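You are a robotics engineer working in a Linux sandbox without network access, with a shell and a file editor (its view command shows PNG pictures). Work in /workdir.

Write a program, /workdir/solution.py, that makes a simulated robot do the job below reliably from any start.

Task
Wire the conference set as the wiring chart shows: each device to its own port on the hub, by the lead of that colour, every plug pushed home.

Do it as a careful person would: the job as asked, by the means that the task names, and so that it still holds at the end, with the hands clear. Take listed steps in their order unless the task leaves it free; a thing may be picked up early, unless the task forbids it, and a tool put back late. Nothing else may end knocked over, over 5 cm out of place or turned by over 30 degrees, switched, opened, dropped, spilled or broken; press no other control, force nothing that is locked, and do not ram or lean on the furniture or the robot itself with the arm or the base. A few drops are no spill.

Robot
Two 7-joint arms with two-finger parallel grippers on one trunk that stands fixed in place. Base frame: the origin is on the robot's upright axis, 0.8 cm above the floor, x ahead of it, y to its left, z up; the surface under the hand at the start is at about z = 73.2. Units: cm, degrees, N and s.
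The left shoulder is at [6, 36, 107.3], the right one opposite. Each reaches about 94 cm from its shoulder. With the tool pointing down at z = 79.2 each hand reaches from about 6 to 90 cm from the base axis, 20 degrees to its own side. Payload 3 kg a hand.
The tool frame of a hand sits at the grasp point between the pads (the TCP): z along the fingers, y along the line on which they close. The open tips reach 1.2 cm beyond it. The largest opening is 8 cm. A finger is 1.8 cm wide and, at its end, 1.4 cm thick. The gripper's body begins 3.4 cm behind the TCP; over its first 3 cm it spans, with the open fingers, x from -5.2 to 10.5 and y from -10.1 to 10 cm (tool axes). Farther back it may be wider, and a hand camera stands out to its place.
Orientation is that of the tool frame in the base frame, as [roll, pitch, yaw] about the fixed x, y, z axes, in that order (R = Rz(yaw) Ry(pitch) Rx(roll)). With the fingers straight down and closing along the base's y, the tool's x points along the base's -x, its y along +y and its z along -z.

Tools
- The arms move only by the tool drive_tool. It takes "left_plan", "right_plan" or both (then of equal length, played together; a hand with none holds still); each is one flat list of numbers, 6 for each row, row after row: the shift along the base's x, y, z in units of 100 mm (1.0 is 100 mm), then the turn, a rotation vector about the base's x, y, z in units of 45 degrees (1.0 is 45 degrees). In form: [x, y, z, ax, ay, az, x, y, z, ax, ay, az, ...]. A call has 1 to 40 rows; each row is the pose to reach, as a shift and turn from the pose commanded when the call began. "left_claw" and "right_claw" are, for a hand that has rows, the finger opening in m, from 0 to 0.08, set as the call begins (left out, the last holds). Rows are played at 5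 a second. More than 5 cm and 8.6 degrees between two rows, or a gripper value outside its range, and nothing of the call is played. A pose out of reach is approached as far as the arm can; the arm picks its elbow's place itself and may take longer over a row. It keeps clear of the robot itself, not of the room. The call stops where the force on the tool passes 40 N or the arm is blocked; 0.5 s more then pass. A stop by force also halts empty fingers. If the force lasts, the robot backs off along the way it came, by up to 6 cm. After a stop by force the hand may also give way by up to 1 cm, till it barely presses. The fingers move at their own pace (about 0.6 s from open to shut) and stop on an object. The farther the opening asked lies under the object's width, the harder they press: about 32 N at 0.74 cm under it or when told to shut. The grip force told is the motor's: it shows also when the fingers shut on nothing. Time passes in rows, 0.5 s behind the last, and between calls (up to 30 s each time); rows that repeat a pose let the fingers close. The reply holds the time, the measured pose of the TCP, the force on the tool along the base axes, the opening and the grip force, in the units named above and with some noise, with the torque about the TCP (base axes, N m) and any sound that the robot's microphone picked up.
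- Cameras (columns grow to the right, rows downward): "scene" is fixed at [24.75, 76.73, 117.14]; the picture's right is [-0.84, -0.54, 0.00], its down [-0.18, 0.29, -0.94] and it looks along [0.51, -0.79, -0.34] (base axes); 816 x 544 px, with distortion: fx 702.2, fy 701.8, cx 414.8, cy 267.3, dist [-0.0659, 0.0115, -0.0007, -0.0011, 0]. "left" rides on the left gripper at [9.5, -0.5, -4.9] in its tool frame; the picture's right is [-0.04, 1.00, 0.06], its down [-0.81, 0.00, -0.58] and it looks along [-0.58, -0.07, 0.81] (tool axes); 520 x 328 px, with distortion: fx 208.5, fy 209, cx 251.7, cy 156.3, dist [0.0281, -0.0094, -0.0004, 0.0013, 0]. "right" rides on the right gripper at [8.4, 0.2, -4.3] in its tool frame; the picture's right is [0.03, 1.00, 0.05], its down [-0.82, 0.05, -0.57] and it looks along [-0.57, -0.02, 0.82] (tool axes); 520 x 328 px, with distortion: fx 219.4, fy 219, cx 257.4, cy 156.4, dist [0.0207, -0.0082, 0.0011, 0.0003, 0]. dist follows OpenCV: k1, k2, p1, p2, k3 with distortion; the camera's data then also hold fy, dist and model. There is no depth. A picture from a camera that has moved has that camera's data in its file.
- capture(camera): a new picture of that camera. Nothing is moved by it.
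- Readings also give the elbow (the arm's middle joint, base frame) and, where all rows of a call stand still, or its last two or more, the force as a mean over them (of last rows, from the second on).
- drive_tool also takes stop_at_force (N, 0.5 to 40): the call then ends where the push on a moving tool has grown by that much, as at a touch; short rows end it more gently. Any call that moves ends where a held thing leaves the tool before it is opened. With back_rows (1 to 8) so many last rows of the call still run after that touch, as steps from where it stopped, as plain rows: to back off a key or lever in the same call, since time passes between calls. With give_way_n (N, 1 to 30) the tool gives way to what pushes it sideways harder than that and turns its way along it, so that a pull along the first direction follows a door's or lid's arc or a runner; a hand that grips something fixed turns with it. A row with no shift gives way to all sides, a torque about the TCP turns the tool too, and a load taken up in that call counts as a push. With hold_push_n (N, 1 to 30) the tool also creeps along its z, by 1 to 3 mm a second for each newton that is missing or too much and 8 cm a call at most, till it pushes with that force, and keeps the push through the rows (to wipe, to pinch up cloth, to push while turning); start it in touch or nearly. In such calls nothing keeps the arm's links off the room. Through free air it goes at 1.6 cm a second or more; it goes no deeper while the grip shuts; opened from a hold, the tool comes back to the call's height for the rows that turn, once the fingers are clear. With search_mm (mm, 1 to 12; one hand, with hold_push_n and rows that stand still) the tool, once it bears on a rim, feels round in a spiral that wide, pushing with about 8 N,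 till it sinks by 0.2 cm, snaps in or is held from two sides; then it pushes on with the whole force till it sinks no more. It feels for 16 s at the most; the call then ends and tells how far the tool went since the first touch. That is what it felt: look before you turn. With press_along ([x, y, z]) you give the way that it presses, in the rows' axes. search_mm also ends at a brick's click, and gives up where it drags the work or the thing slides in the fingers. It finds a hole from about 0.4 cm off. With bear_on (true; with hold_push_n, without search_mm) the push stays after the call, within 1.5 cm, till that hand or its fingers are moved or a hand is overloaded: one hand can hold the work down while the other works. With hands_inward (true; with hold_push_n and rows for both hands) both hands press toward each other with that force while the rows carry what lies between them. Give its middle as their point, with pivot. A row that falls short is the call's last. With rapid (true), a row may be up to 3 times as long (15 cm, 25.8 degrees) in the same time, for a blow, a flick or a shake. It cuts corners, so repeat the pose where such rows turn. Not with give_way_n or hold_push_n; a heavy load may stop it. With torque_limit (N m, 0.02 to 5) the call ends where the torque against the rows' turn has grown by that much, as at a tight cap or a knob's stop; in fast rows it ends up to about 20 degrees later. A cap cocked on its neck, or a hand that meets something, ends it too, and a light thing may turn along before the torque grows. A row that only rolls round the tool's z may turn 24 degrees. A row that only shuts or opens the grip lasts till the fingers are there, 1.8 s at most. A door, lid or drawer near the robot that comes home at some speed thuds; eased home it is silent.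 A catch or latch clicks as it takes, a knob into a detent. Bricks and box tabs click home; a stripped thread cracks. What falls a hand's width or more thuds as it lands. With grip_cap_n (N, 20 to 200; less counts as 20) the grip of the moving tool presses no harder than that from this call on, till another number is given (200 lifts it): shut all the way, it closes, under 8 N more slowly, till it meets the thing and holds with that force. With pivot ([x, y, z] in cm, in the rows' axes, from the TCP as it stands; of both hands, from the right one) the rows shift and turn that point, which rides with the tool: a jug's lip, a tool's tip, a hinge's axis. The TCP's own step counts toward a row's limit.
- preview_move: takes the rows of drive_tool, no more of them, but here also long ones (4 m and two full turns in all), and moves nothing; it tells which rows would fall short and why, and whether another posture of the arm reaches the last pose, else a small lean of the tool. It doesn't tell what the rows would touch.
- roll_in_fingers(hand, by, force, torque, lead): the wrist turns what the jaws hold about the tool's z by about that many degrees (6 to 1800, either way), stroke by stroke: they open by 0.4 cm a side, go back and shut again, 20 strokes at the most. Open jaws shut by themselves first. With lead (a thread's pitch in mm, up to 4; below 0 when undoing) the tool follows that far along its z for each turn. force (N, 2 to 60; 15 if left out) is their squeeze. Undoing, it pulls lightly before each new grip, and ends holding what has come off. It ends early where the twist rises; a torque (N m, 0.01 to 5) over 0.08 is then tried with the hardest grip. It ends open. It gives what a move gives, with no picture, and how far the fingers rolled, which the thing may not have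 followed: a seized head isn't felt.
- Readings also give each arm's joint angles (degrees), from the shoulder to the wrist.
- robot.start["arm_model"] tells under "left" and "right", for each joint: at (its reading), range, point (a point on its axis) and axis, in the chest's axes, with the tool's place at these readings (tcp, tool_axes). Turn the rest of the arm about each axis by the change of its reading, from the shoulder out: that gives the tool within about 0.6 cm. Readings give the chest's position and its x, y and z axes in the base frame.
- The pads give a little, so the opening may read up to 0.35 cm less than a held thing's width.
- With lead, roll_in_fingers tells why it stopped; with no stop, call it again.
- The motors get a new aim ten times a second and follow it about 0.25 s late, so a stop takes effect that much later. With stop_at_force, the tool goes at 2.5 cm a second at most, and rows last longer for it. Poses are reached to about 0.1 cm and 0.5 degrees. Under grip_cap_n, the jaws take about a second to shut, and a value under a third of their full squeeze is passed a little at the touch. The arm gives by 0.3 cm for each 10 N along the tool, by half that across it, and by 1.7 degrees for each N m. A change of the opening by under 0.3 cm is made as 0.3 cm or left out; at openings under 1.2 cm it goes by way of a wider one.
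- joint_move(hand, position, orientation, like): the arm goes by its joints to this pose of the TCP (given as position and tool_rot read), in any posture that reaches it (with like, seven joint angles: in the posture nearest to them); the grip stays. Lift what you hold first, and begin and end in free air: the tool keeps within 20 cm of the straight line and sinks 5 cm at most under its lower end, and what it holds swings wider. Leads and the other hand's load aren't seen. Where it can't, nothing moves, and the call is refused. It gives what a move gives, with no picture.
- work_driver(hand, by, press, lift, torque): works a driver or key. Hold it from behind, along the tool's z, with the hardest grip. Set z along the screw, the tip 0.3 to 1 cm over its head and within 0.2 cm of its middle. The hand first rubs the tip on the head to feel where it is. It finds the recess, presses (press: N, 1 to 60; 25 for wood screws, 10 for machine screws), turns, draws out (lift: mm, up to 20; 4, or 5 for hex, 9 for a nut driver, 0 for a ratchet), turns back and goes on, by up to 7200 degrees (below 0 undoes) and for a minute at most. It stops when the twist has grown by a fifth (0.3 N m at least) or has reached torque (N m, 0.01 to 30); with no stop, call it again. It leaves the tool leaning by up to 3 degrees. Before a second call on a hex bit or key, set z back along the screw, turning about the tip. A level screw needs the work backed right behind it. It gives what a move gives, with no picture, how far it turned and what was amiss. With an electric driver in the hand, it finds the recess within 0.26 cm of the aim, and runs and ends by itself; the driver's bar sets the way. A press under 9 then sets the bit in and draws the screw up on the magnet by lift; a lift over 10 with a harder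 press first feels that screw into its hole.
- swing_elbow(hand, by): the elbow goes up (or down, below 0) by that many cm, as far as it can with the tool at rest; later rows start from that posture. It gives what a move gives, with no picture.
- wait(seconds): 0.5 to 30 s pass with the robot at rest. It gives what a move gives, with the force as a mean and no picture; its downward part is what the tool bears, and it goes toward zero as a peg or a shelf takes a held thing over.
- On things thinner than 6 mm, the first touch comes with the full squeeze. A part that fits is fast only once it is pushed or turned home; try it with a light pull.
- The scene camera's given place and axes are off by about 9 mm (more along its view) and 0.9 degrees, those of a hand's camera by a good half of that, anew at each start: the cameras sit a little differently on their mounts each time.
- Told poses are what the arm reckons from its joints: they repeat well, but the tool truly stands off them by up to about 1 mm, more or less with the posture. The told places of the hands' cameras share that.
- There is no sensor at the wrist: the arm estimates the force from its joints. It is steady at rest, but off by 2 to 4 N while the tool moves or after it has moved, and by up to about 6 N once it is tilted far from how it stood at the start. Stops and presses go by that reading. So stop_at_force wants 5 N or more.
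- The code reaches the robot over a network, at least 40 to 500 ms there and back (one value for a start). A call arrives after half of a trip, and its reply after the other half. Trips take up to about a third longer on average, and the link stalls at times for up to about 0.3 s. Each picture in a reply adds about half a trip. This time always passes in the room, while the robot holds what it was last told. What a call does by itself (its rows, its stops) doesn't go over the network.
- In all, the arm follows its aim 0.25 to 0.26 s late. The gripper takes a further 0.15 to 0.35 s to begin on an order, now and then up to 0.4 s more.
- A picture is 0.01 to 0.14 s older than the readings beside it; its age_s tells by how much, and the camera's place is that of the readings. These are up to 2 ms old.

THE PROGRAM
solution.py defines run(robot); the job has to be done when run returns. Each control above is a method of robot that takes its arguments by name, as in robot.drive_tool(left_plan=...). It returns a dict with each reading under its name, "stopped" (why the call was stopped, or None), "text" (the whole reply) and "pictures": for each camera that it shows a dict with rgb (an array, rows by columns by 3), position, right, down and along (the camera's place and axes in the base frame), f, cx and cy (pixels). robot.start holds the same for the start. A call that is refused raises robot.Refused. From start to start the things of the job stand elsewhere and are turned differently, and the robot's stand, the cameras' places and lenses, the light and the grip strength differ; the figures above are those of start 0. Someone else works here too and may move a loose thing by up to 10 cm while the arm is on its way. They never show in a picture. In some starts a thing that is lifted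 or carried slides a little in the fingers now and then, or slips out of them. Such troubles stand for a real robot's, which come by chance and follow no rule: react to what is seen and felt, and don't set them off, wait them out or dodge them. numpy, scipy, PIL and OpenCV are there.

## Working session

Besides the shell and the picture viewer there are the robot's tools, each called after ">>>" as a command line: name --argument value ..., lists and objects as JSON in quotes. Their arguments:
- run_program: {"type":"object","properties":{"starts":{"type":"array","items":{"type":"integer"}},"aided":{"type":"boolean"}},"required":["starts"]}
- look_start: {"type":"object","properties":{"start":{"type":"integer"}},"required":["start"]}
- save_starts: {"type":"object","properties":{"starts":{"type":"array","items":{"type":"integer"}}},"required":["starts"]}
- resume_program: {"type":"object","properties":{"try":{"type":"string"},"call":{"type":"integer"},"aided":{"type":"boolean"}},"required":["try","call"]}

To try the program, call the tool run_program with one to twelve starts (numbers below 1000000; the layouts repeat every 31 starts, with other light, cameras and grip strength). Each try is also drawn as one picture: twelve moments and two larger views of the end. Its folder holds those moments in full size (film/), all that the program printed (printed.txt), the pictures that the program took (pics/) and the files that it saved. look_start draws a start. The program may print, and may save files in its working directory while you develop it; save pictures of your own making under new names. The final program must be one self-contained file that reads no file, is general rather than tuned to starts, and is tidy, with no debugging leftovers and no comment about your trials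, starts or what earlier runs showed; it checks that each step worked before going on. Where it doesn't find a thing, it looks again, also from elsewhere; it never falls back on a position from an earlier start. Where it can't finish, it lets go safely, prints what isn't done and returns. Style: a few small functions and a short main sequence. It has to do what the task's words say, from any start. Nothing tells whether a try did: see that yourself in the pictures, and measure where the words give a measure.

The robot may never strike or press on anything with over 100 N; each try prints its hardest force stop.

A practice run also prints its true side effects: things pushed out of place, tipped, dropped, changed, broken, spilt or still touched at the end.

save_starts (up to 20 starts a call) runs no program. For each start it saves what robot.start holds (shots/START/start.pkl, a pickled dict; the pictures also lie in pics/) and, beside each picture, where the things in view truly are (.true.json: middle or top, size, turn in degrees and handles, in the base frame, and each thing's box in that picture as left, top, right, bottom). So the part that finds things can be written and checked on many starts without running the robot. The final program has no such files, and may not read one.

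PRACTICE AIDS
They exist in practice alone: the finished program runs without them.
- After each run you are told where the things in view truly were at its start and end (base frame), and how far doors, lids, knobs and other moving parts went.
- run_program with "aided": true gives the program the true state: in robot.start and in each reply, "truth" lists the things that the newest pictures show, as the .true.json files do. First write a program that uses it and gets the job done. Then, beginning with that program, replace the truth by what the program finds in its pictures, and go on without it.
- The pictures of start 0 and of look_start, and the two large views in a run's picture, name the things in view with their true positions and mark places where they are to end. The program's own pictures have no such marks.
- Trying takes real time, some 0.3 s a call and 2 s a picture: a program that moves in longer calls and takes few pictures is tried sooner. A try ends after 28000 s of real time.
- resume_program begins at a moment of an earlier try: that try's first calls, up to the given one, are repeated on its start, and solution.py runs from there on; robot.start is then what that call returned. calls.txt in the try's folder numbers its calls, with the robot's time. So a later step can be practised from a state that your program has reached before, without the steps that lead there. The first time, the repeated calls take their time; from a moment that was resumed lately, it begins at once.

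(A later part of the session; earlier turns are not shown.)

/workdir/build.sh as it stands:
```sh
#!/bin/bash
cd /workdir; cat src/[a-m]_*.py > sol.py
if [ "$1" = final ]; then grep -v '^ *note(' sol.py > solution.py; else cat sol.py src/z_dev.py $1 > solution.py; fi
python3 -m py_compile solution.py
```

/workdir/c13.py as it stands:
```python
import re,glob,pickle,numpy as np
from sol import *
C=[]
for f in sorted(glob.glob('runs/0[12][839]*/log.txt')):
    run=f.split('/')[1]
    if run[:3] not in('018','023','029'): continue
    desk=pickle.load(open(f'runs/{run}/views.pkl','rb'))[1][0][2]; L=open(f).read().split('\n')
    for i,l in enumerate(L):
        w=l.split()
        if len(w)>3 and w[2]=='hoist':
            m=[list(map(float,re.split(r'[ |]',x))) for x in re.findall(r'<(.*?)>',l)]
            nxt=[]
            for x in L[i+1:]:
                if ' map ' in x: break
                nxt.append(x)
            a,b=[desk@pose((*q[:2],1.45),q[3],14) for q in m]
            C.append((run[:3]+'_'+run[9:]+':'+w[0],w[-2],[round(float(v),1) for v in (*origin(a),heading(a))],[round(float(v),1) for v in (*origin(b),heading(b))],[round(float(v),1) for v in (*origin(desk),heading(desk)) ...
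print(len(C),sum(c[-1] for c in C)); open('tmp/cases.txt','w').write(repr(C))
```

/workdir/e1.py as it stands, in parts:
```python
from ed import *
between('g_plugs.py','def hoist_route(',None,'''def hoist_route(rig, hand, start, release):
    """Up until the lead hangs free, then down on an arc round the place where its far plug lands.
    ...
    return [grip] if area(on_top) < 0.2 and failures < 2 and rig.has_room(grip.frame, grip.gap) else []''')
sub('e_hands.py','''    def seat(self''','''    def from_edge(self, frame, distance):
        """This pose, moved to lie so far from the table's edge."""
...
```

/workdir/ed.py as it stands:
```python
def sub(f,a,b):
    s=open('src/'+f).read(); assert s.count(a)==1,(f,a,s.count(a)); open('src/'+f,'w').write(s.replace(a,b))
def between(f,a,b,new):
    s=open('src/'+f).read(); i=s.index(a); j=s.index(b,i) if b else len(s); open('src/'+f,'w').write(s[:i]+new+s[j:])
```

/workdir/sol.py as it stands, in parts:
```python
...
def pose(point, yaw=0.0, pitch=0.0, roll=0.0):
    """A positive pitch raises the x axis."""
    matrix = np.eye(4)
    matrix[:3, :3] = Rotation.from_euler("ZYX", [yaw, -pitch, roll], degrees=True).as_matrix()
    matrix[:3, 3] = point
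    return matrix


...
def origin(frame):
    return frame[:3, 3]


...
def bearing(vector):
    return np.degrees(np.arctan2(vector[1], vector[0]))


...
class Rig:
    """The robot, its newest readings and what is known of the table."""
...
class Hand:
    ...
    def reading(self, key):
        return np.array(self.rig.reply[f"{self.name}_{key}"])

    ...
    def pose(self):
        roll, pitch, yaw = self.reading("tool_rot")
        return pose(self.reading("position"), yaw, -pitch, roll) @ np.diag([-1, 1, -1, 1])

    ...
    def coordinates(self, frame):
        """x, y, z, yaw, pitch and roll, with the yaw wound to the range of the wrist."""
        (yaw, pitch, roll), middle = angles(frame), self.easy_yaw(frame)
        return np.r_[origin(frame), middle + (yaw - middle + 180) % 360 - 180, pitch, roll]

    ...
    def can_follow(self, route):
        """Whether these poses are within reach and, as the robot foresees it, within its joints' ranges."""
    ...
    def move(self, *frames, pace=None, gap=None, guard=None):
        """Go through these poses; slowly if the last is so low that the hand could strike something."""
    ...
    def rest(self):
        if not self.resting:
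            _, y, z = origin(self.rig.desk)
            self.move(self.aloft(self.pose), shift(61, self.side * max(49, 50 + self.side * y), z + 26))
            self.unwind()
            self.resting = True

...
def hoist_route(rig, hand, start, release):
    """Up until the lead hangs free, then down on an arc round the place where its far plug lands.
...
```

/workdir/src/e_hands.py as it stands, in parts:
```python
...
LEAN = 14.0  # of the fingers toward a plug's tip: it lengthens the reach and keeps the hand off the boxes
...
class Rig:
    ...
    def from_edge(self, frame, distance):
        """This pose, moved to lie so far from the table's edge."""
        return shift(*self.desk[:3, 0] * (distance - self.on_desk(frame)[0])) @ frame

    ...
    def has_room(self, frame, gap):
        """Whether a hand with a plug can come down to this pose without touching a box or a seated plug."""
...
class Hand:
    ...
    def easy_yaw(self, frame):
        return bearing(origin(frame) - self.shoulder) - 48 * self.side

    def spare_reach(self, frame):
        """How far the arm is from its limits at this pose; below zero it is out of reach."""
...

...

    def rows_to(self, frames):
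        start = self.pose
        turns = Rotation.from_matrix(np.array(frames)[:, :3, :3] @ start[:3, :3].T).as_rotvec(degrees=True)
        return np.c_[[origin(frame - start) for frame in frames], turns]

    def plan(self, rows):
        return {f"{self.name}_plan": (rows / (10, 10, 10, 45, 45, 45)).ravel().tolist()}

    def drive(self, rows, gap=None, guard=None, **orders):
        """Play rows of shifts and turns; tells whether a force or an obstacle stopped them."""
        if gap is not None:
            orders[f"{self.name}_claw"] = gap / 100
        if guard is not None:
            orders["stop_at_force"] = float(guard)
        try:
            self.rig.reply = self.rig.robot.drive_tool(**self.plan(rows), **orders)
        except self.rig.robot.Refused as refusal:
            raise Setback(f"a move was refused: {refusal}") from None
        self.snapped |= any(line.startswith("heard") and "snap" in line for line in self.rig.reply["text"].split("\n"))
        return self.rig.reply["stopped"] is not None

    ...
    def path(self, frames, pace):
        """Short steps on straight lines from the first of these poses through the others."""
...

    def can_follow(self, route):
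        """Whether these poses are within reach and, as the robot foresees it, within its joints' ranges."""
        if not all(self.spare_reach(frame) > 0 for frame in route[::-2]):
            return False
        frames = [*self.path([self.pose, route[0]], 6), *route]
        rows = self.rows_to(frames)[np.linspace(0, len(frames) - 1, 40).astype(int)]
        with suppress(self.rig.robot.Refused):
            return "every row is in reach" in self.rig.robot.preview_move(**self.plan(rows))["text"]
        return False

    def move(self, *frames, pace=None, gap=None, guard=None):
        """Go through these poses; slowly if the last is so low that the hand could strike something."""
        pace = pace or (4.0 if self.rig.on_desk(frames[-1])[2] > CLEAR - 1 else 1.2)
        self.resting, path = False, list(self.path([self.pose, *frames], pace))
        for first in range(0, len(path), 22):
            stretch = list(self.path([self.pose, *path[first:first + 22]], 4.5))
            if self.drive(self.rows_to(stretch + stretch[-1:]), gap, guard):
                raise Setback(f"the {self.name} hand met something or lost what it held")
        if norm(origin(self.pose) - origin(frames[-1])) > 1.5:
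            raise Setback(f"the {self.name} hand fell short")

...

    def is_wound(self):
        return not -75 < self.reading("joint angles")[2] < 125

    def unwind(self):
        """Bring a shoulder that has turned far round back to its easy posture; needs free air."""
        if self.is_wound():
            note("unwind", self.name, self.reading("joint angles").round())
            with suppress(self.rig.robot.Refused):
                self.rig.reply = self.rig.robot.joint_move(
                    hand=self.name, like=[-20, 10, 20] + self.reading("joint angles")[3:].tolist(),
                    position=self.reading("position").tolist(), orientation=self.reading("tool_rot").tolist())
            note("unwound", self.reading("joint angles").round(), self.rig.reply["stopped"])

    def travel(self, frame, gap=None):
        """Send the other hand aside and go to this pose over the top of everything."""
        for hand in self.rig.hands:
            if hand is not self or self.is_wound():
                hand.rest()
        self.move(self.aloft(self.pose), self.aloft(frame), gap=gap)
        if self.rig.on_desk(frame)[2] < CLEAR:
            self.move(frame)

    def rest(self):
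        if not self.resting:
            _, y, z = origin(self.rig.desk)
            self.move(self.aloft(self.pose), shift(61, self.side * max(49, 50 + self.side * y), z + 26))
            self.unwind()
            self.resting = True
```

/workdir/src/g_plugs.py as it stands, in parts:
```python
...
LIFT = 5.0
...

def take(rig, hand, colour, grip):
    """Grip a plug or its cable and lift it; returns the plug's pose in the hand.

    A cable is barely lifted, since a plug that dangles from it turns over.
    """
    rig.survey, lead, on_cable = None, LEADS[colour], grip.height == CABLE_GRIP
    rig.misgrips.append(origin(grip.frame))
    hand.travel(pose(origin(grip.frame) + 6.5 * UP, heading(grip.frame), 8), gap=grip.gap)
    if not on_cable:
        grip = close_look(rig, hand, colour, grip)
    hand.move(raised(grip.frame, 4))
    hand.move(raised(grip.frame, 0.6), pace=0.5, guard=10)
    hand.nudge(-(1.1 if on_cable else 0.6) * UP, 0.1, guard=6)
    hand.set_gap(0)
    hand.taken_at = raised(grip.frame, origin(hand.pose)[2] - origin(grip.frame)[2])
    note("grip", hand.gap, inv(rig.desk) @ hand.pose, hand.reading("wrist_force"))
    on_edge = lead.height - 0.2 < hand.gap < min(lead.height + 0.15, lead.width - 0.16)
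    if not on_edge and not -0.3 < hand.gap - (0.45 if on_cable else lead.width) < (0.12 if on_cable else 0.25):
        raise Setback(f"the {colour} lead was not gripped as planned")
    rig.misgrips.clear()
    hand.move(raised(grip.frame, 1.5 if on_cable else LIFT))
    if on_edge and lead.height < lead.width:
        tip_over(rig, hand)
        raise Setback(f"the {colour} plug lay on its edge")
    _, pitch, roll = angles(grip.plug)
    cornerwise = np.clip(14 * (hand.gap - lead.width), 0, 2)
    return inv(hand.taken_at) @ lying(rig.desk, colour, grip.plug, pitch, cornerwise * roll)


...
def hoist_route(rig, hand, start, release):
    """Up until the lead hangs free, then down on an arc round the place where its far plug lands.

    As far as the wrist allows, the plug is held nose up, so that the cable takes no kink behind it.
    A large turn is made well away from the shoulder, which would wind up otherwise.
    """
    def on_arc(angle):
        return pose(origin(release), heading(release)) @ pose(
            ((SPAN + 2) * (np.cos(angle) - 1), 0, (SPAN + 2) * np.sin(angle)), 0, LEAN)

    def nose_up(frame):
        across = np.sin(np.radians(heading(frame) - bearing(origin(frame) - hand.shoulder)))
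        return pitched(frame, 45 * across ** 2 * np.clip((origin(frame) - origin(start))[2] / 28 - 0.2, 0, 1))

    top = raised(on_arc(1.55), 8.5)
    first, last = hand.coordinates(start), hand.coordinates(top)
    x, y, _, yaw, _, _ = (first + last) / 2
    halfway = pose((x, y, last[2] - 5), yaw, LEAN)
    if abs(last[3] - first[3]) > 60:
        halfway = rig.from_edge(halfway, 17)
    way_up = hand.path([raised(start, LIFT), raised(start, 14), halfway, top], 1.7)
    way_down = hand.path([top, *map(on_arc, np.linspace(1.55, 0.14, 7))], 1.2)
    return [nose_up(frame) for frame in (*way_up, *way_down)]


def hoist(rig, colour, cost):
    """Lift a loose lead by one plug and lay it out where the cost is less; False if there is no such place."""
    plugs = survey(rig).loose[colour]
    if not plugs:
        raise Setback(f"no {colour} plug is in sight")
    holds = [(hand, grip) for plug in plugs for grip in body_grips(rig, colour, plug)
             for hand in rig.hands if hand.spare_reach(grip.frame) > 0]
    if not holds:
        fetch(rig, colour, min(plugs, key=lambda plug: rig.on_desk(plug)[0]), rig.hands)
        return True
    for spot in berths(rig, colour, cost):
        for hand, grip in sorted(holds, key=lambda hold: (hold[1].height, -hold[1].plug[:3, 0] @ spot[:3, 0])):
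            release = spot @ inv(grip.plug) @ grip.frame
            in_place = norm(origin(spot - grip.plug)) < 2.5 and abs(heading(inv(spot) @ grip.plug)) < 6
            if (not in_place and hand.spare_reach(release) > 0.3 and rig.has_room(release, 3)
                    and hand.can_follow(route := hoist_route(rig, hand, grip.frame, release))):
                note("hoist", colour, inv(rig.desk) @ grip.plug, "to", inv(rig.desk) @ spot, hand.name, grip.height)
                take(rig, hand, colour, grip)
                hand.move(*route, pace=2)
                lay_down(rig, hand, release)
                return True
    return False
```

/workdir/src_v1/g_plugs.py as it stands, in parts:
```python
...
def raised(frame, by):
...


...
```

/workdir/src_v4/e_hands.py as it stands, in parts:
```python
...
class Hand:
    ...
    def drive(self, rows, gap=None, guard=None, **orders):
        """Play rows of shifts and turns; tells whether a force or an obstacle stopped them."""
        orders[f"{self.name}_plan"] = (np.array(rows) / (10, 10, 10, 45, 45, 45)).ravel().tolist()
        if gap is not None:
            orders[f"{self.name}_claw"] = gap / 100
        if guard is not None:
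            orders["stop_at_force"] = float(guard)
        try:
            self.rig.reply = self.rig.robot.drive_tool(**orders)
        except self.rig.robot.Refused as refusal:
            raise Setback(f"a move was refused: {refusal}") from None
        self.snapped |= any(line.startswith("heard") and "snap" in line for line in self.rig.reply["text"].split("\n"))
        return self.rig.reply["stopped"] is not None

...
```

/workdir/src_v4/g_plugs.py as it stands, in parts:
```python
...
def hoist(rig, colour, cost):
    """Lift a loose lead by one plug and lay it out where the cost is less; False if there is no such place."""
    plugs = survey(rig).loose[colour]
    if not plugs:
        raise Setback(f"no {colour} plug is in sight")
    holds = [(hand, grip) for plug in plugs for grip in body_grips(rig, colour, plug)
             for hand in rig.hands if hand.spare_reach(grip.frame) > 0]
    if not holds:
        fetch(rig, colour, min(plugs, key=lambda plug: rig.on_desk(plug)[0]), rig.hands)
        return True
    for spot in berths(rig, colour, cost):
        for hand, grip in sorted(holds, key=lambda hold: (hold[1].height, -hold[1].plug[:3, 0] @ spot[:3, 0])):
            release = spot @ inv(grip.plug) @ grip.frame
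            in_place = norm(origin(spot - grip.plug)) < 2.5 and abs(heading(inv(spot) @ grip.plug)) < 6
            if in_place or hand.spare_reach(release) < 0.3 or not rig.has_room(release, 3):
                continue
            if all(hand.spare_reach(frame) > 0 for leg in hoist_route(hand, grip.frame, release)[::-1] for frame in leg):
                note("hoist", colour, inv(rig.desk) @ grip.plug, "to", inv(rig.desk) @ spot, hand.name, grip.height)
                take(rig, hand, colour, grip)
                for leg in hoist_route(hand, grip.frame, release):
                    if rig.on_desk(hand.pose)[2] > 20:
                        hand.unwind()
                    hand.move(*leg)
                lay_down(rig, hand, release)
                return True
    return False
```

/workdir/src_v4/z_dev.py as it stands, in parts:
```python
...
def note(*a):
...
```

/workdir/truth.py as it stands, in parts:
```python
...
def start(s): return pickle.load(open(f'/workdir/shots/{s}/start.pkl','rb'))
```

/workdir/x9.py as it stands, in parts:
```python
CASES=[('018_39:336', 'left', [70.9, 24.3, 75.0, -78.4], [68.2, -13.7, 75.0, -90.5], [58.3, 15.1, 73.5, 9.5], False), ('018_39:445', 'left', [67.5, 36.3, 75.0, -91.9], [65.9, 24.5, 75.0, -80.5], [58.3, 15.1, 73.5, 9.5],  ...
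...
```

```bash
cd /workdir && sed -i "s#glob.glob('runs/0\[12\]\[839\]\*/log.txt')#glob.glob('runs/0*/log.txt')#; s/not in('018','023','029')/not in('023','029','033')/" c13.py && python3 c13.py && cat > x9b.py <<'EOF'
def run(robot):
    rig=Rig(robot); f=open('j.txt','w'); D=rig.desk
    print({h:[(j['range']) for j in robot.start['arm_model'][h]['joints']] for h in ('left',)} if 'joints' in robot.start['arm_model']['left'] else str(robot.start['arm_model']['left'])[:900])
    for name,h,a,b,d,short in CASES:
        if name[:3]!='033' or abs(a[3]-b[3])<60: continue
        hand=rig.hands[h=='right']; rig.desk=pose((*d[:2],74),d[3])
        for x in rig.hands: x.rest()
        a,b=[pose((*q[:2],75.5),q[3],14) for q in (a,b)]
        R=[x for x in hoist_route(rig,hand,a,b) if x[2,3]>92]
        print(name,h,short,file=f)
        try:
            hand.move(R[0]); ok=hand.can_follow(R); print(' preview',ok,file=f)
            for k in range(0,len(R),8):
                hand.move(*R[k:k+8],pace=2); print('  ',hand.coordinates(hand.pose).round(),hand.reading('joint angles').round(),(hand.reading('elbow')-hand.shoulder).round(),file=f)
        except Setback as e: print('  SHORT',e,file=f)
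    f.close()
EOF
(echo -n "CASES="; cat tmp/cases.txt; echo; cat x9b.py) > x9.py; ./build.sh x9.py
```

```text
212 10
```

>>> run_program --starts '[0]' --aided true

```text
start 0: the program ran to its end; ended at 1025 s after 355 calls; force stops 0; side effects: none; picture: runs/034_start0/film.png
truly, at the start (base frame, cm): yellow lead middle [71.4, -23.1, 73.4]; yellow plug middle [71.8, -5.3, 73.8], turned -8.0 degrees; yellow plug middle [66.9, -40.2, 73.8], turned 172.0 degrees; black lead middle [70.2, 13.5, 73.4]; black plug middle [68.8, 31.1, 73.8], turned -2.0 degrees; black plug middle [67.4, -3.9, 73.8], turned 178.0 degrees; red lead middle [80.1, 24.3, 73.4]; red plug middle [81.0, 41.9, 73.7], turned -8.0 degrees; red plug middle [76.0, 7.3, 73.7], turned 172.0 degrees; blue lead middle [58.3, -14.2, 73.4]; blue plug middle [60.1, 3.3, 73.7], turned -13.0 degrees; blue plug middle [52.4, -30.8, 73.7], turned 167.0 degrees; network box middle [88.6, 19.1, 76.3], turned -96.0 degrees; conference hub middle [84.0, 0.9, 76.5], turned -101.0 degrees; power unit middle [89.5, 34.6, 76.3], turned -98.0 degrees; camera stand middle [79.3, -33.6, 80.4], turned -113.0 degrees
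truly, at the end (base frame, cm): yellow lead middle [71.4, -23.1, 73.4]; yellow plug middle [71.8, -5.3, 73.8], turned -8.0 degrees; yellow plug middle [66.9, -40.2, 73.8], turned 172.0 degrees; black lead middle [70.2, 13.5, 73.4]; black plug middle [68.8, 31.1, 73.8], turned -2.0 degrees; black plug middle [67.4, -3.9, 73.8], turned 178.0 degrees; red lead middle [80.1, 24.3, 73.4]; red plug middle [81.0, 41.9, 73.7], turned -8.0 degrees; red plug middle [76.0, 7.3, 73.7], turned 172.0 degrees; blue lead middle [58.3, -14.2, 73.4]; blue plug middle [60.1, 3.3, 73.7], turned -13.0 degrees; blue plug middle [52.4, -30.8, 73.7], turned 167.0 degrees; camera stand middle [79.3, -33.6, 80.4], turned -113.0 degrees; speakerphone middle [82.4, -19.5, 76.2], turned -98.0 degrees; conference hub middle [84.0, 0.9, 76.5], turned -101.0 degrees
{'at': [9.08, 2.0, 5.93, 126.74, -0.3, 51.31, 15.13], 'range': [[-164.0, 164.0], [-99.0, 99.0], [-164.0, 164.0], [6.0, 174.0], [-164.0, 164.0], [-33.0, 179.0], [-209.0, 119.0]], 'point': [[6.0, 36.0, 0.0], [6.0, 36.0, 0.0], [7.09, 35.83, 31.58], [15.05, 33.69, 31.3], [48.96, 24.54, 13.71], [48.96, 24.54, 13.71], [57.44, 22.24, 3.0]], 'axis': [[0.0, 0.0, -1.0], [0.1578, 0.9875, 0.0], [-0.0344, 0.0055, -0.9994], [0.2588, 0.9659, -0.0036], [-0.753, 0.2041, 0.6256], [0.262, 0.9651, 0.0005], [0.0005, -0.0007, 1.0]], 'slides': [False, False, False, False, False, False, False], 'tcp': [57.44, 22.25, -7.0], 'tool_axes': [[-1.0, 0.0011, 0.0005], [0.0011, 1.0, 0.0007], [-0.0005, 0.0007, -1.0]]}
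```

```bash
cd /workdir && python3 - <<'EOF'
import re,numpy as np
B=re.split(r'\n(?=033)',open('runs/034_start0/j.txt').read())
for b in B:
    L=b.strip().split('\n'); J=np.array([[float(x) for x in re.findall(r'\[(.*?)\]',l)[1].split()] for l in L[2:] if '[' in l])
    print(L[0],L[1],'SHORT' in b,'J1',J[0,0],J[:,0].min(),J[:,0].max(),J[-1,0],'J2',J[0,1],J[:,1].min(),J[-1,1],'J3',J[0,2],J[-1,2])
for b in B:
    if 'True\n preview' in b: print(re.sub(r' +',' ',b.replace('.','')))
EOF
```

```text
033_104:669 right False  preview True False J1 51.0 51.0 164.0 164.0 J2 -5.0 -63.0 -56.0 J3 -46.0 -118.0
033_104:936 left False  preview True False J1 28.0 -22.0 28.0 3.0 J2 18.0 9.0 23.0 J3 -1.0 21.0
033_104:1007 right False  preview True False J1 104.0 104.0 151.0 151.0 J2 40.0 -24.0 -24.0 J3 -98.0 -127.0
033_110:322 left True  preview False True J1 92.0 92.0 164.0 164.0 J2 47.0 -77.0 -77.0 J3 -95.0 -92.0
033_110:404 right False  preview True False J1 12.0 -47.0 12.0 -8.0 J2 19.0 5.0 26.0 J3 27.0 40.0
033_49:327 left False  preview True False J1 -35.0 -35.0 32.0 32.0 J2 -3.0 -20.0 33.0 J3 20.0 7.0
033_49:396 left False  preview True False J1 31.0 31.0 92.0 92.0 J2 -12.0 -83.0 -54.0 J3 -45.0 -96.0
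033_50:408 left False  preview True False J1 -3.0 -30.0 17.0 17.0 J2 18.0 14.0 43.0 J3 12.0 30.0
033_51:350 left False  preview True False J1 8.0 -16.0 28.0 28.0 J2 25.0 21.0 48.0 J3 5.0 23.0
033_51:680 right False  preview True False J1 -7.0 -7.0 34.0 34.0 J2 6.0 -7.0 38.0 J3 -2.0 3.0
033_51:750 left False  preview True False J1 38.0 -17.0 38.0 16.0 J2 18.0 10.0 32.0 J3 -20.0 11.0
033_51:1047 left False  preview True False J1 55.0 -15.0 55.0 19.0 J2 31.0 15.0 28.0 J3 -19.0 8.0
033_55:318 right False  preview True False J1 61.0 -12.0 61.0 25.0 J2 32.0 10.0 21.0 J3 -28.0 -9.0
033_55:624 left False  preview True False J1 47.0 31.0 140.0 140.0 J2 15.0 -29.0 -22.0 J3 -27.0 -123.0
033_55:881 right False  preview True False J1 47.0 9.0 47.0 44.0 J2 14.0 8.0 27.0 J3 -41.0 -13.0
033_56:763 right False  preview True False J1 84.0 57.0 130.0 130.0 J2 33.0 -47.0 -32.0 J3 -60.0 -112.0
033_56:848 right False  preview True False J1 4.0 0.0 37.0 37.0 J2 7.0 -1.0 46.0 J3 6.0 11.0
033_56:1220 right False  preview True False J1 41.0 36.0 68.0 68.0 J2 4.0 -4.0 28.0 J3 -35.0 -41.0
033_57:394 left False  preview True False J1 -0.0 -25.0 19.0 19.0 J2 20.0 20.0 53.0 J3 10.0 32.0
033_57:470 left False  preview False False J1 15.0 -32.0 15.0 -4.0 J2 15.0 11.0 26.0 J3 -5.0 24.0
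033_57:752 right False  preview False False J1 28.0 28.0 56.0 56.0 J2 4.0 -4.0 47.0 J3 -25.0 -24.0
033_57:1118 left False  preview False False J1 50.0 -18.0 50.0 17.0 J2 20.0 10.0 24.0 J3 -35.0 -2.0
033_71:456 left False  preview True False J1 31.0 30.0 149.0 149.0 J2 8.0 -34.0 -27.0 J3 -48.0 -129.0
033_71:526 right False  preview True False J1 96.0 30.0 96.0 68.0 J2 64.0 13.0 41.0 J3 -78.0 -54.0
033_71:1119 right True  preview True False J1 49.0 26.0 54.0 54.0 J2 14.0 -5.0 33.0 J3 -30.0 -20.0
033_76:655 right False  preview True False J1 99.0 99.0 164.0 164.0 J2 28.0 -84.0 -84.0 J3 -101.0 -92.0
033_76:1131 left False  preview False False J1 53.0 16.0 53.0 49.0 J2 18.0 9.0 45.0 J3 -30.0 -1.0
033_110:322 left True
 preview False
 [ 57 45 102 68 38 0] [ 92 47 -95 141 23 30 51] [ 7 -23 22]
 [ 62 38 111 32 25 0] [ 107 26 -110 129 18 39 19] [ 4 -13 30]
 [ 63 28 117 -12 15 0] [ 118 15 -116 114 19 59 -17] [ 4 -8 31]
 [ 59 16 120 -66 36 0] [ 137 20 -131 120 53 62 -80] [-0 -9 32]
 [ 57 12 116 -85 48 -1] [ 138 12 -128 122 62 67 -102] [ 3 -6 32]
 [ 57 7 112 -85 44 0] [ 137 4 -117 122 57 54 -97] [ 6 -4 32]
 [ 58 -2 109 -85 40 0] [ 148 -14 -114 116 32 37 -76] [13 -1 30]
 [ 59 -9 105 -85 33 -0] [ 164 -31 -120 108 -2 34 -49] [21 -1 25]
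 [ 59 -15 100 -85 27 0] [164 -77 -92 91 -72 61 -12] [32 1 7]
 SHORT the left hand fell short
033_71:1119 right True
 preview True
 [ 68 -20 104 -44 42 0] [ 49 14 -30 114 -46 44 96] [13 8 29]
 [ 69 -20 116 5 15 0] [ 34 8 -21 100 1 58 8] [12 4 30]
 [ 65 -21 119 64 40 -0] [ 30 -5 -23 115 40 53 -77] [ 6 -0 32]
 [ 62 -22 117 93 58 0] [ 26 4 -29 109 60 84 -114] [10 0 31]
 [ 62 -18 112 94 56 0] [ 28 6 -26 113 62 76 -116] [11 2 31]
 [ 61 -9 110 94 53 -0] [ 33 8 -20 114 62 66 -112] [11 4 30]
 [ 61 -2 106 93 44 -0] [ 44 13 -22 111 60 56 -105] [13 8 29]
 [ 60 5 100 94 35 0] [ 49 22 -19 106 54 49 -97] [15 12 26]
 [60 10 93 94 26 -0] [ 54 33 -20 99 48 45 -89] [16 18 22]
```

```bash
cd /workdir && nproc; cat > e2.py <<'EOF'
from ed import *
between('e_hands.py','    def can_follow(','    def move(self','')
sub('e_hands.py','''    def rows_to(self, frames):
        start = self.pose
        turns = Rotation.from_matrix(np.array(frames)[:, :3, :3] @ start[:3, :3].T).as_rotvec(degrees=True)
        return np.c_[[origin(frame - start) for frame in frames], turns]

    def plan(self, rows):
        return {f"{self.name}_plan": (rows / (10, 10, 10, 45, 45, 45)).ravel().tolist()}

''','')
sub('e_hands.py','''an obstacle stopped them."""
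''','''an obstacle stopped them."""
        orders[f"{self.name}_plan"] = (rows / (10, 10, 10, 45, 45, 45)).ravel().tolist()
''')
sub('e_hands.py','drive_tool(**self.plan(rows), **orders)','drive_tool(**orders)')
sub('e_hands.py','''            stretch = list(self.path([self.pose, *path[first:first + 22]], 4.5))
            if self.drive(self.rows_to(stretch + stretch[-1:]), gap, guard):
''','''            start = self.pose
            rows = [np.r_[origin(frame - start), Rotation.from_matrix((frame @ inv(start))[:3, :3]).as_rotvec(degrees=True)]
                    for frame in self.path([start, *path[first:first + 22]], 4.5)]
            if self.drive(np.array(rows + rows[-1:]), gap, guard):
''')
between('e_hands.py','    def is_wound(','    def travel(','''    def is_wound(self, limit=-75):
        return not limit < self.reading("joint angles")[2] < 125

    def unwind(self):
        """Turn the shoulder, which drifts round as the arm works, back to its easy posture; needs free air."""
        if self.is_wound(0):
            note("unwind", self.name, self.reading("joint angles").round())
            like = [-30 - bearing(origin(self.pose) - self.shoulder), 10, 30, *self.reading("joint angles")[3:]]
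            with suppress(self.rig.robot.Refused):
                self.rig.reply = self.rig.robot.joint_move(
                    hand=self.name, position=self.reading("position").tolist(),
                    orientation=self.reading("tool_rot").tolist(), like=np.array(like).tolist())
            note("unwound", self.reading("joint angles").round(), self.rig.reply["stopped"])

''')
sub('g_plugs.py','''            if (not in_place and hand.spare_reach(release) > 0.3 and rig.has_room(release, 3)
                    and hand.can_follow(route := hoist_route(rig, hand, grip.frame, release))):
''','''            if in_place or hand.spare_reach(release) < 0.3 or not rig.has_room(release, 3):
                continue
            route = hoist_route(rig, hand, grip.frame, release)
            if all(hand.spare_reach(frame) > 0 for frame in route[::-1]):
''')
sub('g_plugs.py','''                take(rig, hand, colour, grip)
                hand.move(*route''','''                hand.travel(raised(grip.frame, 24))
                hand.unwind()
                take(rig, hand, colour, grip)
                hand.move(*route''')
EOF
python3 e2.py; cat > x9b.py <<'EOF'
import os
def run(robot):
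    rig=Rig(robot); f=open('j.txt','w'); share=int(abs(robot.start['pictures']['left']['f'])*1000)%1; 
    m=__import__('re').search(r'start(\d+)',os.getcwd()); share=int(m.group(1))//31 if m else None
    print(os.getcwd()[-30:],share)
    if share is None: return
    C=[c for c in CASES if abs(c[2][3]-c[3][3])>60 or c[-1] or abs(c[2][1]-c[3][1])>38]
    for name,h,a,b,d,short in C[share::4]:
        hand=rig.hands[h=='right']; rig.desk=pose((*d[:2],74),d[3])
        a,b=[pose((*q[:2],75.5),q[3],14) for q in (a,b)]
        R=[x for x in hoist_route(rig,hand,a,b) if x[2,3]>90]
        print('CASE',name,h,short,file=f)
        try:
            hand.travel(raised(a,24)); t=rig.reply['time']; hand.unwind(); print(' t %.0f'%(rig.reply['time']-t),file=f)
            for k in range(0,len(R),12):
                hand.move(*R[k:k+12],pace=2); print('  ',hand.coordinates(hand.pose).round(),hand.reading('joint angles').round(),(hand.reading('elbow')-hand.shoulder).round(),file=f)
        except Setback as e: print('  SHORT',e,file=f)
    f.close()
EOF
(echo -n "CASES="; cat tmp/cases.txt; echo; cat x9b.py) > x9.py; ./build.sh x9.py
```

```text
2
```

>>> run_program --starts '[0,31,62,93]' --aided true

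```text
start 0: the program ran to its end; ended at 889 s after 239 calls; force stops 0; side effects: none; picture: runs/035_start0/film.png
truly, at the start (base frame, cm): yellow lead middle [71.4, -23.1, 73.4]; yellow plug middle [71.8, -5.3, 73.8], turned -8.0 degrees; yellow plug middle [66.9, -40.2, 73.8], turned 172.0 degrees; black lead middle [70.2, 13.5, 73.4]; black plug middle [68.8, 31.1, 73.8], turned -2.0 degrees; black plug middle [67.4, -3.9, 73.8], turned 178.0 degrees; red lead middle [80.1, 24.3, 73.4]; red plug middle [81.0, 41.9, 73.7], turned -8.0 degrees; red plug middle [76.0, 7.3, 73.7], turned 172.0 degrees; blue lead middle [58.3, -14.2, 73.4]; blue plug middle [60.1, 3.3, 73.7], turned -13.0 degrees; blue plug middle [52.4, -30.8, 73.7], turned 167.0 degrees; network box middle [88.6, 19.1, 76.3], turned -96.0 degrees; conference hub middle [84.0, 0.9, 76.5], turned -101.0 degrees; power unit middle [89.5, 34.6, 76.3], turned -98.0 degrees; camera stand middle [79.3, -33.6, 80.4], turned -113.0 degrees
truly, at the end (base frame, cm): yellow lead middle [71.4, -23.1, 73.4]; yellow plug middle [71.8, -5.3, 73.8], turned -8.0 degrees; yellow plug middle [66.9, -40.2, 73.8], turned 172.0 degrees; black lead middle [70.2, 13.5, 73.4]; black plug middle [68.8, 31.1, 73.8], turned -2.0 degrees; black plug middle [67.4, -3.9, 73.8], turned 178.0 degrees; red lead middle [80.1, 24.3, 73.4]; red plug middle [81.0, 41.9, 73.7], turned -8.0 degrees; red plug middle [76.0, 7.3, 73.7], turned 172.0 degrees; blue lead middle [58.3, -14.2, 73.4]; blue plug middle [60.1, 3.3, 73.7], turned -13.0 degrees; blue plug middle [52.4, -30.8, 73.7], turned 167.0 degrees; conference hub middle [84.0, 0.9, 76.5], turned -101.0 degrees; network box middle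 [88.6, 19.1, 76.3], turned -96.0 degrees; power unit middle [89.5, 34.6, 76.3], turned -98.0 degrees; speakerphone middle [82.4, -19.5, 76.2], turned -98.0 degrees
/workdir/runs/035_start0 0

start 31: the program ran to its end; ended at 782 s after 238 calls; force stops 0; side effects: none; picture: runs/035_start31/film.png
truly, at the start (base frame, cm): yellow lead middle [71.4, -23.1, 73.5]; yellow plug middle [71.8, -5.3, 73.9], turned -8.0 degrees; yellow plug middle [66.9, -40.2, 73.9], turned 172.0 degrees; black lead middle [70.2, 13.5, 73.5]; black plug middle [68.8, 31.1, 73.9], turned -2.0 degrees; black plug middle [67.4, -3.9, 73.9], turned 178.0 degrees; red lead middle [80.1, 24.3, 73.5]; red plug middle [81.0, 41.9, 73.8], turned -8.0 degrees; red plug middle [76.0, 7.3, 73.8], turned 172.0 degrees; blue lead middle [58.3, -14.2, 73.5]; blue plug middle [60.1, 3.3, 73.8], turned -13.0 degrees; blue plug middle [52.4, -30.8, 73.8], turned 167.0 degrees; speakerphone middle [82.4, -19.5, 76.3], turned -98.0 degrees; camera stand middle [79.3, -33.6, 80.5], turned -113.0 degrees; conference hub middle [84.0, 0.9, 76.6], turned -101.0 degrees; network box middle [88.6, 19.1, 76.4], turned -96.0 degrees
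truly, at the end (base frame, cm): yellow lead middle [71.4, -23.1, 73.5]; yellow plug middle [71.8, -5.3, 73.9], turned -8.0 degrees; yellow plug middle [66.9, -40.2, 73.9], turned 172.0 degrees; black lead middle [70.2, 13.5, 73.5]; black plug middle [68.8, 31.1, 73.9], turned -2.0 degrees; black plug middle [67.4, -3.9, 73.9], turned 178.0 degrees; red lead middle [80.1, 24.3, 73.5]; red plug middle [81.0, 41.9, 73.8], turned -8.0 degrees; red plug middle [76.0, 7.3, 73.8], turned 172.0 degrees; blue lead middle [58.3, -14.2, 73.5]; blue plug middle [60.1, 3.3, 73.8], turned -13.0 degrees; blue plug middle [52.4, -30.8, 73.8], turned 167.0 degrees; network box middle [88.6, 19.1, 76.4], turned -96.0 degrees; conference hub middle [84.0, 0.9, 76.6], turned -101.0 degrees; power unit middle [89.5, 34.6, 76.4], turned -98.0 degrees; speakerphone middle [82.4, -19.5, 76.3], turned -98.0 degrees
/workdir/runs/035_start31 1

start 62: the program ran to its end; ended at 783 s after 229 calls; force stops 0; side effects: none; picture: runs/035_start62/film.png
truly, at the start (base frame, cm): yellow lead middle [71.4, -23.1, 74.7]; yellow plug middle [71.8, -5.3, 75.1], turned -8.0 degrees; yellow plug middle [66.9, -40.2, 75.1], turned 172.0 degrees; black lead middle [70.2, 13.5, 74.7]; black plug middle [68.8, 31.1, 75.1], turned -2.0 degrees; black plug middle [67.4, -3.8, 75.1], turned 178.0 degrees; red lead middle [80.1, 24.4, 74.7]; red plug middle [80.9, 41.9, 75.0], turned -8.0 degrees; red plug middle [76.0, 7.3, 75.0], turned 172.0 degrees; blue lead middle [58.3, -14.2, 74.7]; blue plug middle [60.1, 3.3, 75.0], turned -13.0 degrees; blue plug middle [52.5, -30.8, 75.0], turned 167.0 degrees; camera stand middle [79.3, -33.6, 81.7], turned -113.0 degrees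; speakerphone middle [82.4, -19.5, 77.5], turned -98.0 degrees; conference hub middle [84.0, 0.9, 77.8], turned -101.0 degrees
truly, at the end (base frame, cm): yellow lead middle [71.4, -23.1, 74.7]; yellow plug middle [71.8, -5.3, 75.1], turned -8.0 degrees; yellow plug middle [66.9, -40.2, 75.1], turned 172.0 degrees; black lead middle [70.2, 13.5, 74.7]; black plug middle [68.8, 31.1, 75.1], turned -2.0 degrees; black plug middle [67.4, -3.8, 75.1], turned 178.0 degrees; red lead middle [80.1, 24.4, 74.7]; red plug middle [80.9, 41.9, 75.0], turned -8.0 degrees; red plug middle [76.0, 7.3, 75.0], turned 172.0 degrees; blue lead middle [58.3, -14.2, 74.7]; blue plug middle [60.1, 3.3, 75.0], turned -13.0 degrees; blue plug middle [52.5, -30.8, 75.0], turned 167.0 degrees; camera stand middle [79.3, -33.6, 81.7], turned -113.0 degrees; speakerphone middle [82.4, -19.5, 77.5], turned -98.0 degrees; conference hub middle [84.0, 0.9, 77.8], turned -101.0 degrees
/workdir/runs/035_start62 2

start 93: the program ran to its end; ended at 801 s after 226 calls; force stops 0; side effects: none; picture: runs/035_start93/film.png
truly, at the start (base frame, cm): yellow lead middle [71.4, -23.1, 73.9]; yellow plug middle [71.8, -5.3, 74.3], turned -8.0 degrees; yellow plug middle [66.9, -40.2, 74.3], turned 172.0 degrees; black lead middle [70.2, 13.5, 73.9]; black plug middle [68.8, 31.1, 74.2], turned -2.0 degrees; black plug middle [67.4, -3.9, 74.2], turned 178.0 degrees; red lead middle [80.1, 24.3, 73.9]; red plug middle [81.0, 41.9, 74.2], turned -8.0 degrees; red plug middle [76.0, 7.3, 74.2], turned 172.0 degrees; blue lead middle [58.3, -14.2, 73.9]; blue plug middle [60.1, 3.3, 74.2], turned -13.0 degrees; blue plug middle [52.4, -30.8, 74.2], turned 167.0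 degrees; speakerphone middle [82.4, -19.5, 76.6], turned -98.0 degrees; camera stand middle [79.3, -33.6, 80.8], turned -113.0 degrees; conference hub middle [84.0, 0.9, 76.9], turned -101.0 degrees
truly, at the end (base frame, cm): yellow lead middle [71.4, -23.1, 73.9]; yellow plug middle [71.8, -5.3, 74.3], turned -8.0 degrees; yellow plug middle [66.9, -40.2, 74.3], turned 172.0 degrees; black lead middle [70.2, 13.5, 73.9]; black plug middle [68.8, 31.1, 74.2], turned -2.0 degrees; black plug middle [67.4, -3.9, 74.2], turned 178.0 degrees; red lead middle [80.1, 24.3, 73.9]; red plug middle [81.0, 41.9, 74.2], turned -8.0 degrees; red plug middle [76.0, 7.3, 74.2], turned 172.0 degrees; blue lead middle [58.3, -14.2, 73.9]; blue plug middle [60.1, 3.3, 74.2], turned -13.0 degrees; blue plug middle [52.4, -30.8, 74.2], turned 167.0 degrees; conference hub middle [84.0, 0.9, 76.9], turned -101.0 degrees; network box middle [88.6, 19.1, 76.7], turned -96.0 degrees; power unit middle [89.5, 34.6, 76.7], turned -98.0 degrees; speakerphone middle [82.4, -19.5, 76.6], turned -98.0 degrees
/workdir/runs/035_start93 3
```

```bash
cd /workdir; cat > c16.py <<'EOF'
import re,sys,glob,numpy as np
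B=[b for f in glob.glob(f'runs/{sys.argv[1]}*/j.txt') for b in re.split(r'\n(?=CASE)',open(f).read())]; E=[]
for b in B:
    L=b.strip().split('\n'); J=np.array([[float(x) for x in re.findall(r'\[(.*?)\]',l)[1].split()] for l in L[2:] if '[' in l])
    if not len(J): print(L); continue
    E.append([J[0,2],J[:,0].min(),J[:,0].max(),J[:,1].min(),J[-1,1]])
    if 'SHORT' in b or J[-1,1]<0 or abs(J[:,0]).max()>90: print(L[0],L[1],'SHORT' in b,'J1',J[0,0],J[:,0].min(),J[:,0].max(),J[-1,0],'J2',J[0,1],J[:,1].min(),J[-1,1],'J3',J[0,2],J[-1,2])
print(len(B)); print(np.percentile(E,[0,5,50,95,100],axis=0).T)
EOF
python3 c16.py 035; grep -h unwound runs/035*/log.txt | wc -l;  grep -h -A1 "unwind" runs/035_start0/log.txt | head -20; grep -h EVENT runs/035*/log.txt | cut -c1-200
```

```text
CASE 029_104:763 right True  t 0 True J1 54.0 54.0 160.0 160.0 J2 -9.0 -46.0 -37.0 J3 -46.0 -115.0
CASE 029_110:1352 right True  t 6 False J1 -80.0 -92.0 1.0 1.0 J2 -37.0 -37.0 44.0 J3 92.0 45.0
CASE 033_104:669 right False  t 0 False J1 54.0 54.0 164.0 164.0 J2 -13.0 -68.0 -68.0 J3 -48.0 -111.0
CASE 033_57:1118 left False  t 5 True J1 -97.0 -122.0 -97.0 -122.0 J2 -63.0 -63.0 -28.0 J3 92.0 107.0
CASE 023_75:347 right False  t 7 False J1 -88.0 -138.0 -88.0 -101.0 J2 -57.0 -57.0 -44.0 J3 95.0 126.0
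CASE 023_79:379 right False  t 0 False J1 -72.0 -148.0 -72.0 -99.0 J2 -73.0 -73.0 -40.0 J3 90.0 123.0
CASE 033_71:1119 right True  t 6 False J1 -88.0 -100.0 5.0 5.0 J2 -31.0 -31.0 43.0 J3 99.0 38.0
CASE 023_85:378 left False  t 5 False J1 -88.0 -108.0 -34.0 -34.0 J2 -35.0 -35.0 39.0 J3 89.0 56.0
CASE 023_89:364 left False  t 0 True J1 -30.0 -30.0 -30.0 -30.0 J2 48.0 48.0 48.0 J3 63.0 63.0
CASE 029_110:1056 left False  t 0 False J1 68.0 68.0 99.0 99.0 J2 -24.0 -82.0 -66.0 J3 -72.0 -98.0
CASE 029_71:970 right False  t 6 False J1 -88.0 -98.0 6.0 6.0 J2 -32.0 -32.0 43.0 J3 98.0 38.0
CASE 029_78:344 right False  t 6 False J1 -97.0 -121.0 -97.0 -121.0 J2 -75.0 -75.0 -61.0 J3 92.0 105.0
CASE 029_90:930 right False  t 0 False J1 -92.0 -101.0 -26.0 -26.0 J2 -32.0 -32.0 45.0 J3 92.0 56.0
CASE 029_91:1103 left False  t 6 False J1 -89.0 -158.0 -89.0 -100.0 J2 -41.0 -45.0 -45.0 J3 91.0 113.0
CASE 033_49:396 left False  t 0 False J1 -103.0 -103.0 -60.0 -60.0 J2 -55.0 -55.0 15.0 J3 73.0 65.0
CASE 033_71:526 right False  t 6 False J1 -81.0 -98.0 -10.0 -10.0 J2 -69.0 -69.0 38.0 J3 93.0 39.0
99
[[ -72.   -32.1   20.    92.1   99. ]
 [-158.  -109.3  -29.    30.    68. ]
 [ -97.   -61.2   20.    69.5  164. ]
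 [ -82.   -63.5   -2.    22.1   48. ]
 [ -68.   -40.4   34.    53.1   62. ]]
74
   3 #0 unwind right [ -6.   8.  -9. 119.   2.  53. -16.]
   5 #0 unwound [-29.   8.  14. 119.  -3.  53. -13.] None
   8 #0 unwind left [  5.   6.  -2. 124. -17.  53. 103.]
  10 #0 unwound [-24.   6.  28. 123. -21.  54. 106.] None
  41 #0 unwind left [  4.  20. -34. 107.  13.  57. -36.]
  44 #0 unwound [-42.  17.  15. 108.  -5.  56. -24.] None
 113 #0 unwind left [ -8.  12. -14. 115.   4.  54. -24.]
 115 #0 unwound [-46.  12.  26. 115.  -6.  54. -17.] None
 151 #0 unwind right [ -4.   8.  -9. 120.   1.  52. -14.]
 153 #0 unwound [-28.   8.  15. 120.  -3.  52. -11.] None
 224 #0 unwind right [ 47.  16. -63. 120.  17.  54. -26.]
 227 #0 unwound [-25.   8.  12. 120.  -2.  53. -12.] None
 233 #0 unwind left [ 94.  42. -84. 118.  32.  65.  88.]
 239 #0 unwound [-85. -57.  90. 116.  46.  73.  79.] None
--
 302 #0 unwind right [ 92. -66. -84. 115. -66.  85.  28.]
 307 #0 unwound [-69.  13.  58. 120. -14.  53.  -3.] None
 346 #0 unwind right [ 89.  27. -74. 118.  15.  59.  98.]
 352 #0 unwound [-85. -50.  94. 116.  39.  69.  82.] None
 410 #0 unwind right [ -7.   9. -11. 118.   2.  53. -18.]
 297 #0 EVENT ['(row 8: joint 1 at its end (1 is at the shoulder); short by 1.1 cm and 1.0 degrees)'] None <7.07 16.41 25.94|89.9 25.0 0.1>
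 856 #0 EVENT ['(row 16: joint 1 at its end (1 is at the shoulder); short by 0.6 cm and 4.0 degrees)'] None <7.38 45.77 46.76|-86.6 56.5 -0.2>
 185 #0 EVENT ['(row 6: the arm is stretched; short by 1.5 cm and 3.0 degrees)'] None <16.40 6.86 40.66|-144.5 41.9 0.0>
```

```bash
cd /workdir && cat > e3.py <<'EOF'
from ed import *
between('e_hands.py','    def is_wound(','    def travel(','''    def is_wound(self):
        return not -40 < self.reading("joint angles")[2] < 75

    def unwind(self):
        """Turn the shoulder, which drifts round as the arm works, back to its easy posture; needs free air."""
        note("unwind", self.name, self.reading("joint angles").round())
        with suppress(self.rig.robot.Refused):
            self.rig.reply = self.rig.robot.joint_move(
                hand=self.name, position=self.reading("position").tolist(),
                orientation=self.reading("tool_rot").tolist(), like=[-25, 8, 12, 120, 0, 53, -12])
        note("unwound", self.reading("joint angles").round(), self.rig.reply["stopped"])

''')
sub('e_hands.py','''            self.unwind()
''','''            if self.is_wound():
                self.unwind()
''')
sub('g_plugs.py','''                hand.travel(raised(grip.frame, 24))
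                hand.unwind()
''','')
sub('g_plugs.py','''    x, y, _, yaw, _, _ = (first + last) / 2
    halfway = pose((x, y, last[2] - 5), yaw, LEAN)
    if abs(last[3] - first[3]) > 60:
        halfway = rig.from_edge(halfway, 17)
    way_up = hand.path([raised(start, LIFT), raised(start, 14), halfway, top], 1.7)
''','''    x, y, _, yaw, _, _ = (first + last) / 2
    low, halfway = raised(start, 14), pose((x, y, last[2] - 5), yaw, LEAN)
    if abs(turn := last[3] - first[3]) > 60:
        low, halfway = pose(origin(low), first[3] + EARLY * turn, LEAN), rig.from_edge(halfway, 17)
    way_up = hand.path([raised(start, LIFT), low, halfway, top], 1.7)
''')
EOF
python3 e3.py; cat > x9b.py <<'EOF'
import os
def run(robot):
    global EARLY
    rig=Rig(robot); f=open('j.txt','w')
    share=int(__import__('re').search(r'start(\d+)',os.getcwd()).group(1))//31
    EARLY=[0,.35][share]
    def twist(c):
        h=rig.hands[c[1]=='right']; a=pose(c[2][:3],c[2][3]); return abs(h.coordinates(a)[3]-h.easy_yaw(a))
    C=[]
    for c in CASES:
        if abs(c[2][3]-c[3][3])>60 and twist(c)>125 and not any(norm(np.r_[c[2][:2],c[3][:2]]-np.r_[o[2][:2],o[3][:2]])<9 and abs(c[2][3]-o[2][3])<12 for o in C): C.append(c)
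    for name,h,a,b,d,short in C:
        hand=rig.hands[h=='right']; rig.desk=pose((*d[:2],75),d[3])
        a,b=[pose((*q[:2],76.5),q[3],14) for q in (a,b)]
        R=[x for x in hoist_route(rig,hand,a,b)]
        print('CASE',name,h,short,file=f)
        try:
            hand.travel(rig.desk@pose((10,11*hand.side,22),0,-10),gap=3)
            hand.travel(R[0]); print(' tw %.0f sp %.1f'%(abs(hand.coordinates(a)[3]-hand.easy_yaw(a)),min(map(hand.spare_reach,R))),file=f)
            hand.drive(np.zeros((15,6)))
            for k in range(-21,len(R),22):
                hand.move(*R[max(0,k):k+22],pace=2); print('  ',hand.coordinates(hand.pose).round(),hand.reading('joint angles').round(),(hand.reading('elbow')-hand.shoulder).round(),file=f)
        except Setback as e: print('  SHORT',e,file=f)
    f.close()
EOF
(echo -n "CASES="; cat tmp/cases.txt; echo; cat x9b.py) > x9.py; ./build.sh x9.py
```

```text
(no output)
```

>>> run_program --starts '[24,55]' --aided true

```text
start 24: the program ran to its end; ended at 1631 s after 419 calls; force stops 1, the hardest at 45 N; side effects: none; picture: runs/036_start24/film.png
truly, at the start (base frame, cm): yellow lead middle [74.4, -8.5, 74.4]; yellow plug middle [69.1, 8.5, 74.8], turned 11.0 degrees; yellow plug middle [75.7, -26.2, 74.8], turned -169.0 degrees; black lead middle [56.8, 23.1, 74.4]; black plug middle [54.3, 40.6, 74.8], turned 1.0 degrees; black plug middle [55.1, 5.6, 74.8], turned -179.0 degrees; red lead middle [66.3, 32.6, 74.4]; red plug middle [64.0, 50.1, 74.7], turned 1.0 degrees; red plug middle [64.5, 15.2, 74.7], turned -179.0 degrees; blue lead middle [65.9, -14.8, 74.4]; blue plug middle [61.4, 2.2, 74.7], turned 8.0 degrees; blue plug middle [66.3, -32.4, 74.7], turned -172.0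 degrees; camera stand middle [86.3, -20.1, 81.4], turned -82.0 degrees; speakerphone middle [84.4, -6.7, 77.2], turned -82.0 degrees; network box middle [78.6, 33.4, 77.3], turned -82.0 degrees; conference hub middle [80.4, 12.8, 77.5], turned -79.0 degrees
truly, at the end (base frame, cm): yellow lead middle [74.4, -8.5, 74.4]; yellow plug middle [69.1, 8.5, 74.8], turned 11.0 degrees; yellow plug middle [75.7, -26.2, 74.8], turned -169.0 degrees; black lead middle [56.8, 23.1, 74.4]; black plug middle [54.3, 40.6, 74.8], turned 1.0 degrees; black plug middle [55.1, 5.6, 74.8], turned -179.0 degrees; red lead middle [66.3, 32.6, 74.4]; red plug middle [64.0, 50.1, 74.7], turned 1.0 degrees; red plug middle [64.5, 15.2, 74.7], turned -179.0 degrees; blue lead middle [65.9, -14.8, 74.4]; blue plug middle [61.4, 2.2, 74.7], turned 8.0 degrees; blue plug middle [66.3, -32.4, 74.7], turned -172.0 degrees; camera stand middle [86.3, -20.1, 81.4], turned -82.0 degrees; speakerphone middle [84.4, -6.7, 77.2], turned -82.0 degrees

start 55: the program ran to its end; ended at 1500 s after 413 calls; force stops 0; side effects: none; picture: runs/036_start55/film.png
truly, at the start (base frame, cm): yellow lead middle [74.4, -8.5, 74.8]; yellow plug middle [69.1, 8.5, 75.2], turned 11.0 degrees; yellow plug middle [75.7, -26.2, 75.2], turned -169.0 degrees; black lead middle [56.8, 23.1, 74.8]; black plug middle [54.3, 40.6, 75.1], turned 1.0 degrees; black plug middle [55.1, 5.6, 75.1], turned -179.0 degrees; red lead middle [66.3, 32.6, 74.8]; red plug middle [64.0, 50.1, 75.1], turned 1.0 degrees; red plug middle [64.5, 15.2, 75.1], turned -179.0 degrees; blue lead middle [65.9, -14.8, 74.8]; blue plug middle [61.4, 2.2, 75.1], turned 8.0 degrees; blue plug middle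 [66.3, -32.4, 75.1], turned -172.0 degrees; power unit middle [74.3, 47.1, 77.6], turned -84.0 degrees; camera stand middle [86.3, -20.1, 81.7], turned -82.0 degrees; speakerphone middle [84.4, -6.7, 77.5], turned -82.0 degrees; network box middle [78.6, 33.4, 77.6], turned -82.0 degrees
truly, at the end (base frame, cm): yellow lead middle [74.4, -8.5, 74.8]; yellow plug middle [69.1, 8.5, 75.2], turned 11.0 degrees; yellow plug middle [75.7, -26.2, 75.2], turned -169.0 degrees; black lead middle [56.8, 23.1, 74.8]; black plug middle [54.3, 40.6, 75.1], turned 1.0 degrees; black plug middle [55.1, 5.6, 75.1], turned -179.0 degrees; red lead middle [66.3, 32.6, 74.8]; red plug middle [64.0, 50.1, 75.1], turned 1.0 degrees; red plug middle [64.5, 15.2, 75.1], turned -179.0 degrees; blue lead middle [65.9, -14.8, 74.8]; blue plug middle [61.4, 2.2, 75.1], turned 8.0 degrees; blue plug middle [66.3, -32.4, 75.1], turned -172.0 degrees; camera stand middle [86.3, -20.1, 81.7], turned -82.0 degrees; speakerphone middle [84.4, -6.7, 77.5], turned -82.0 degrees
```

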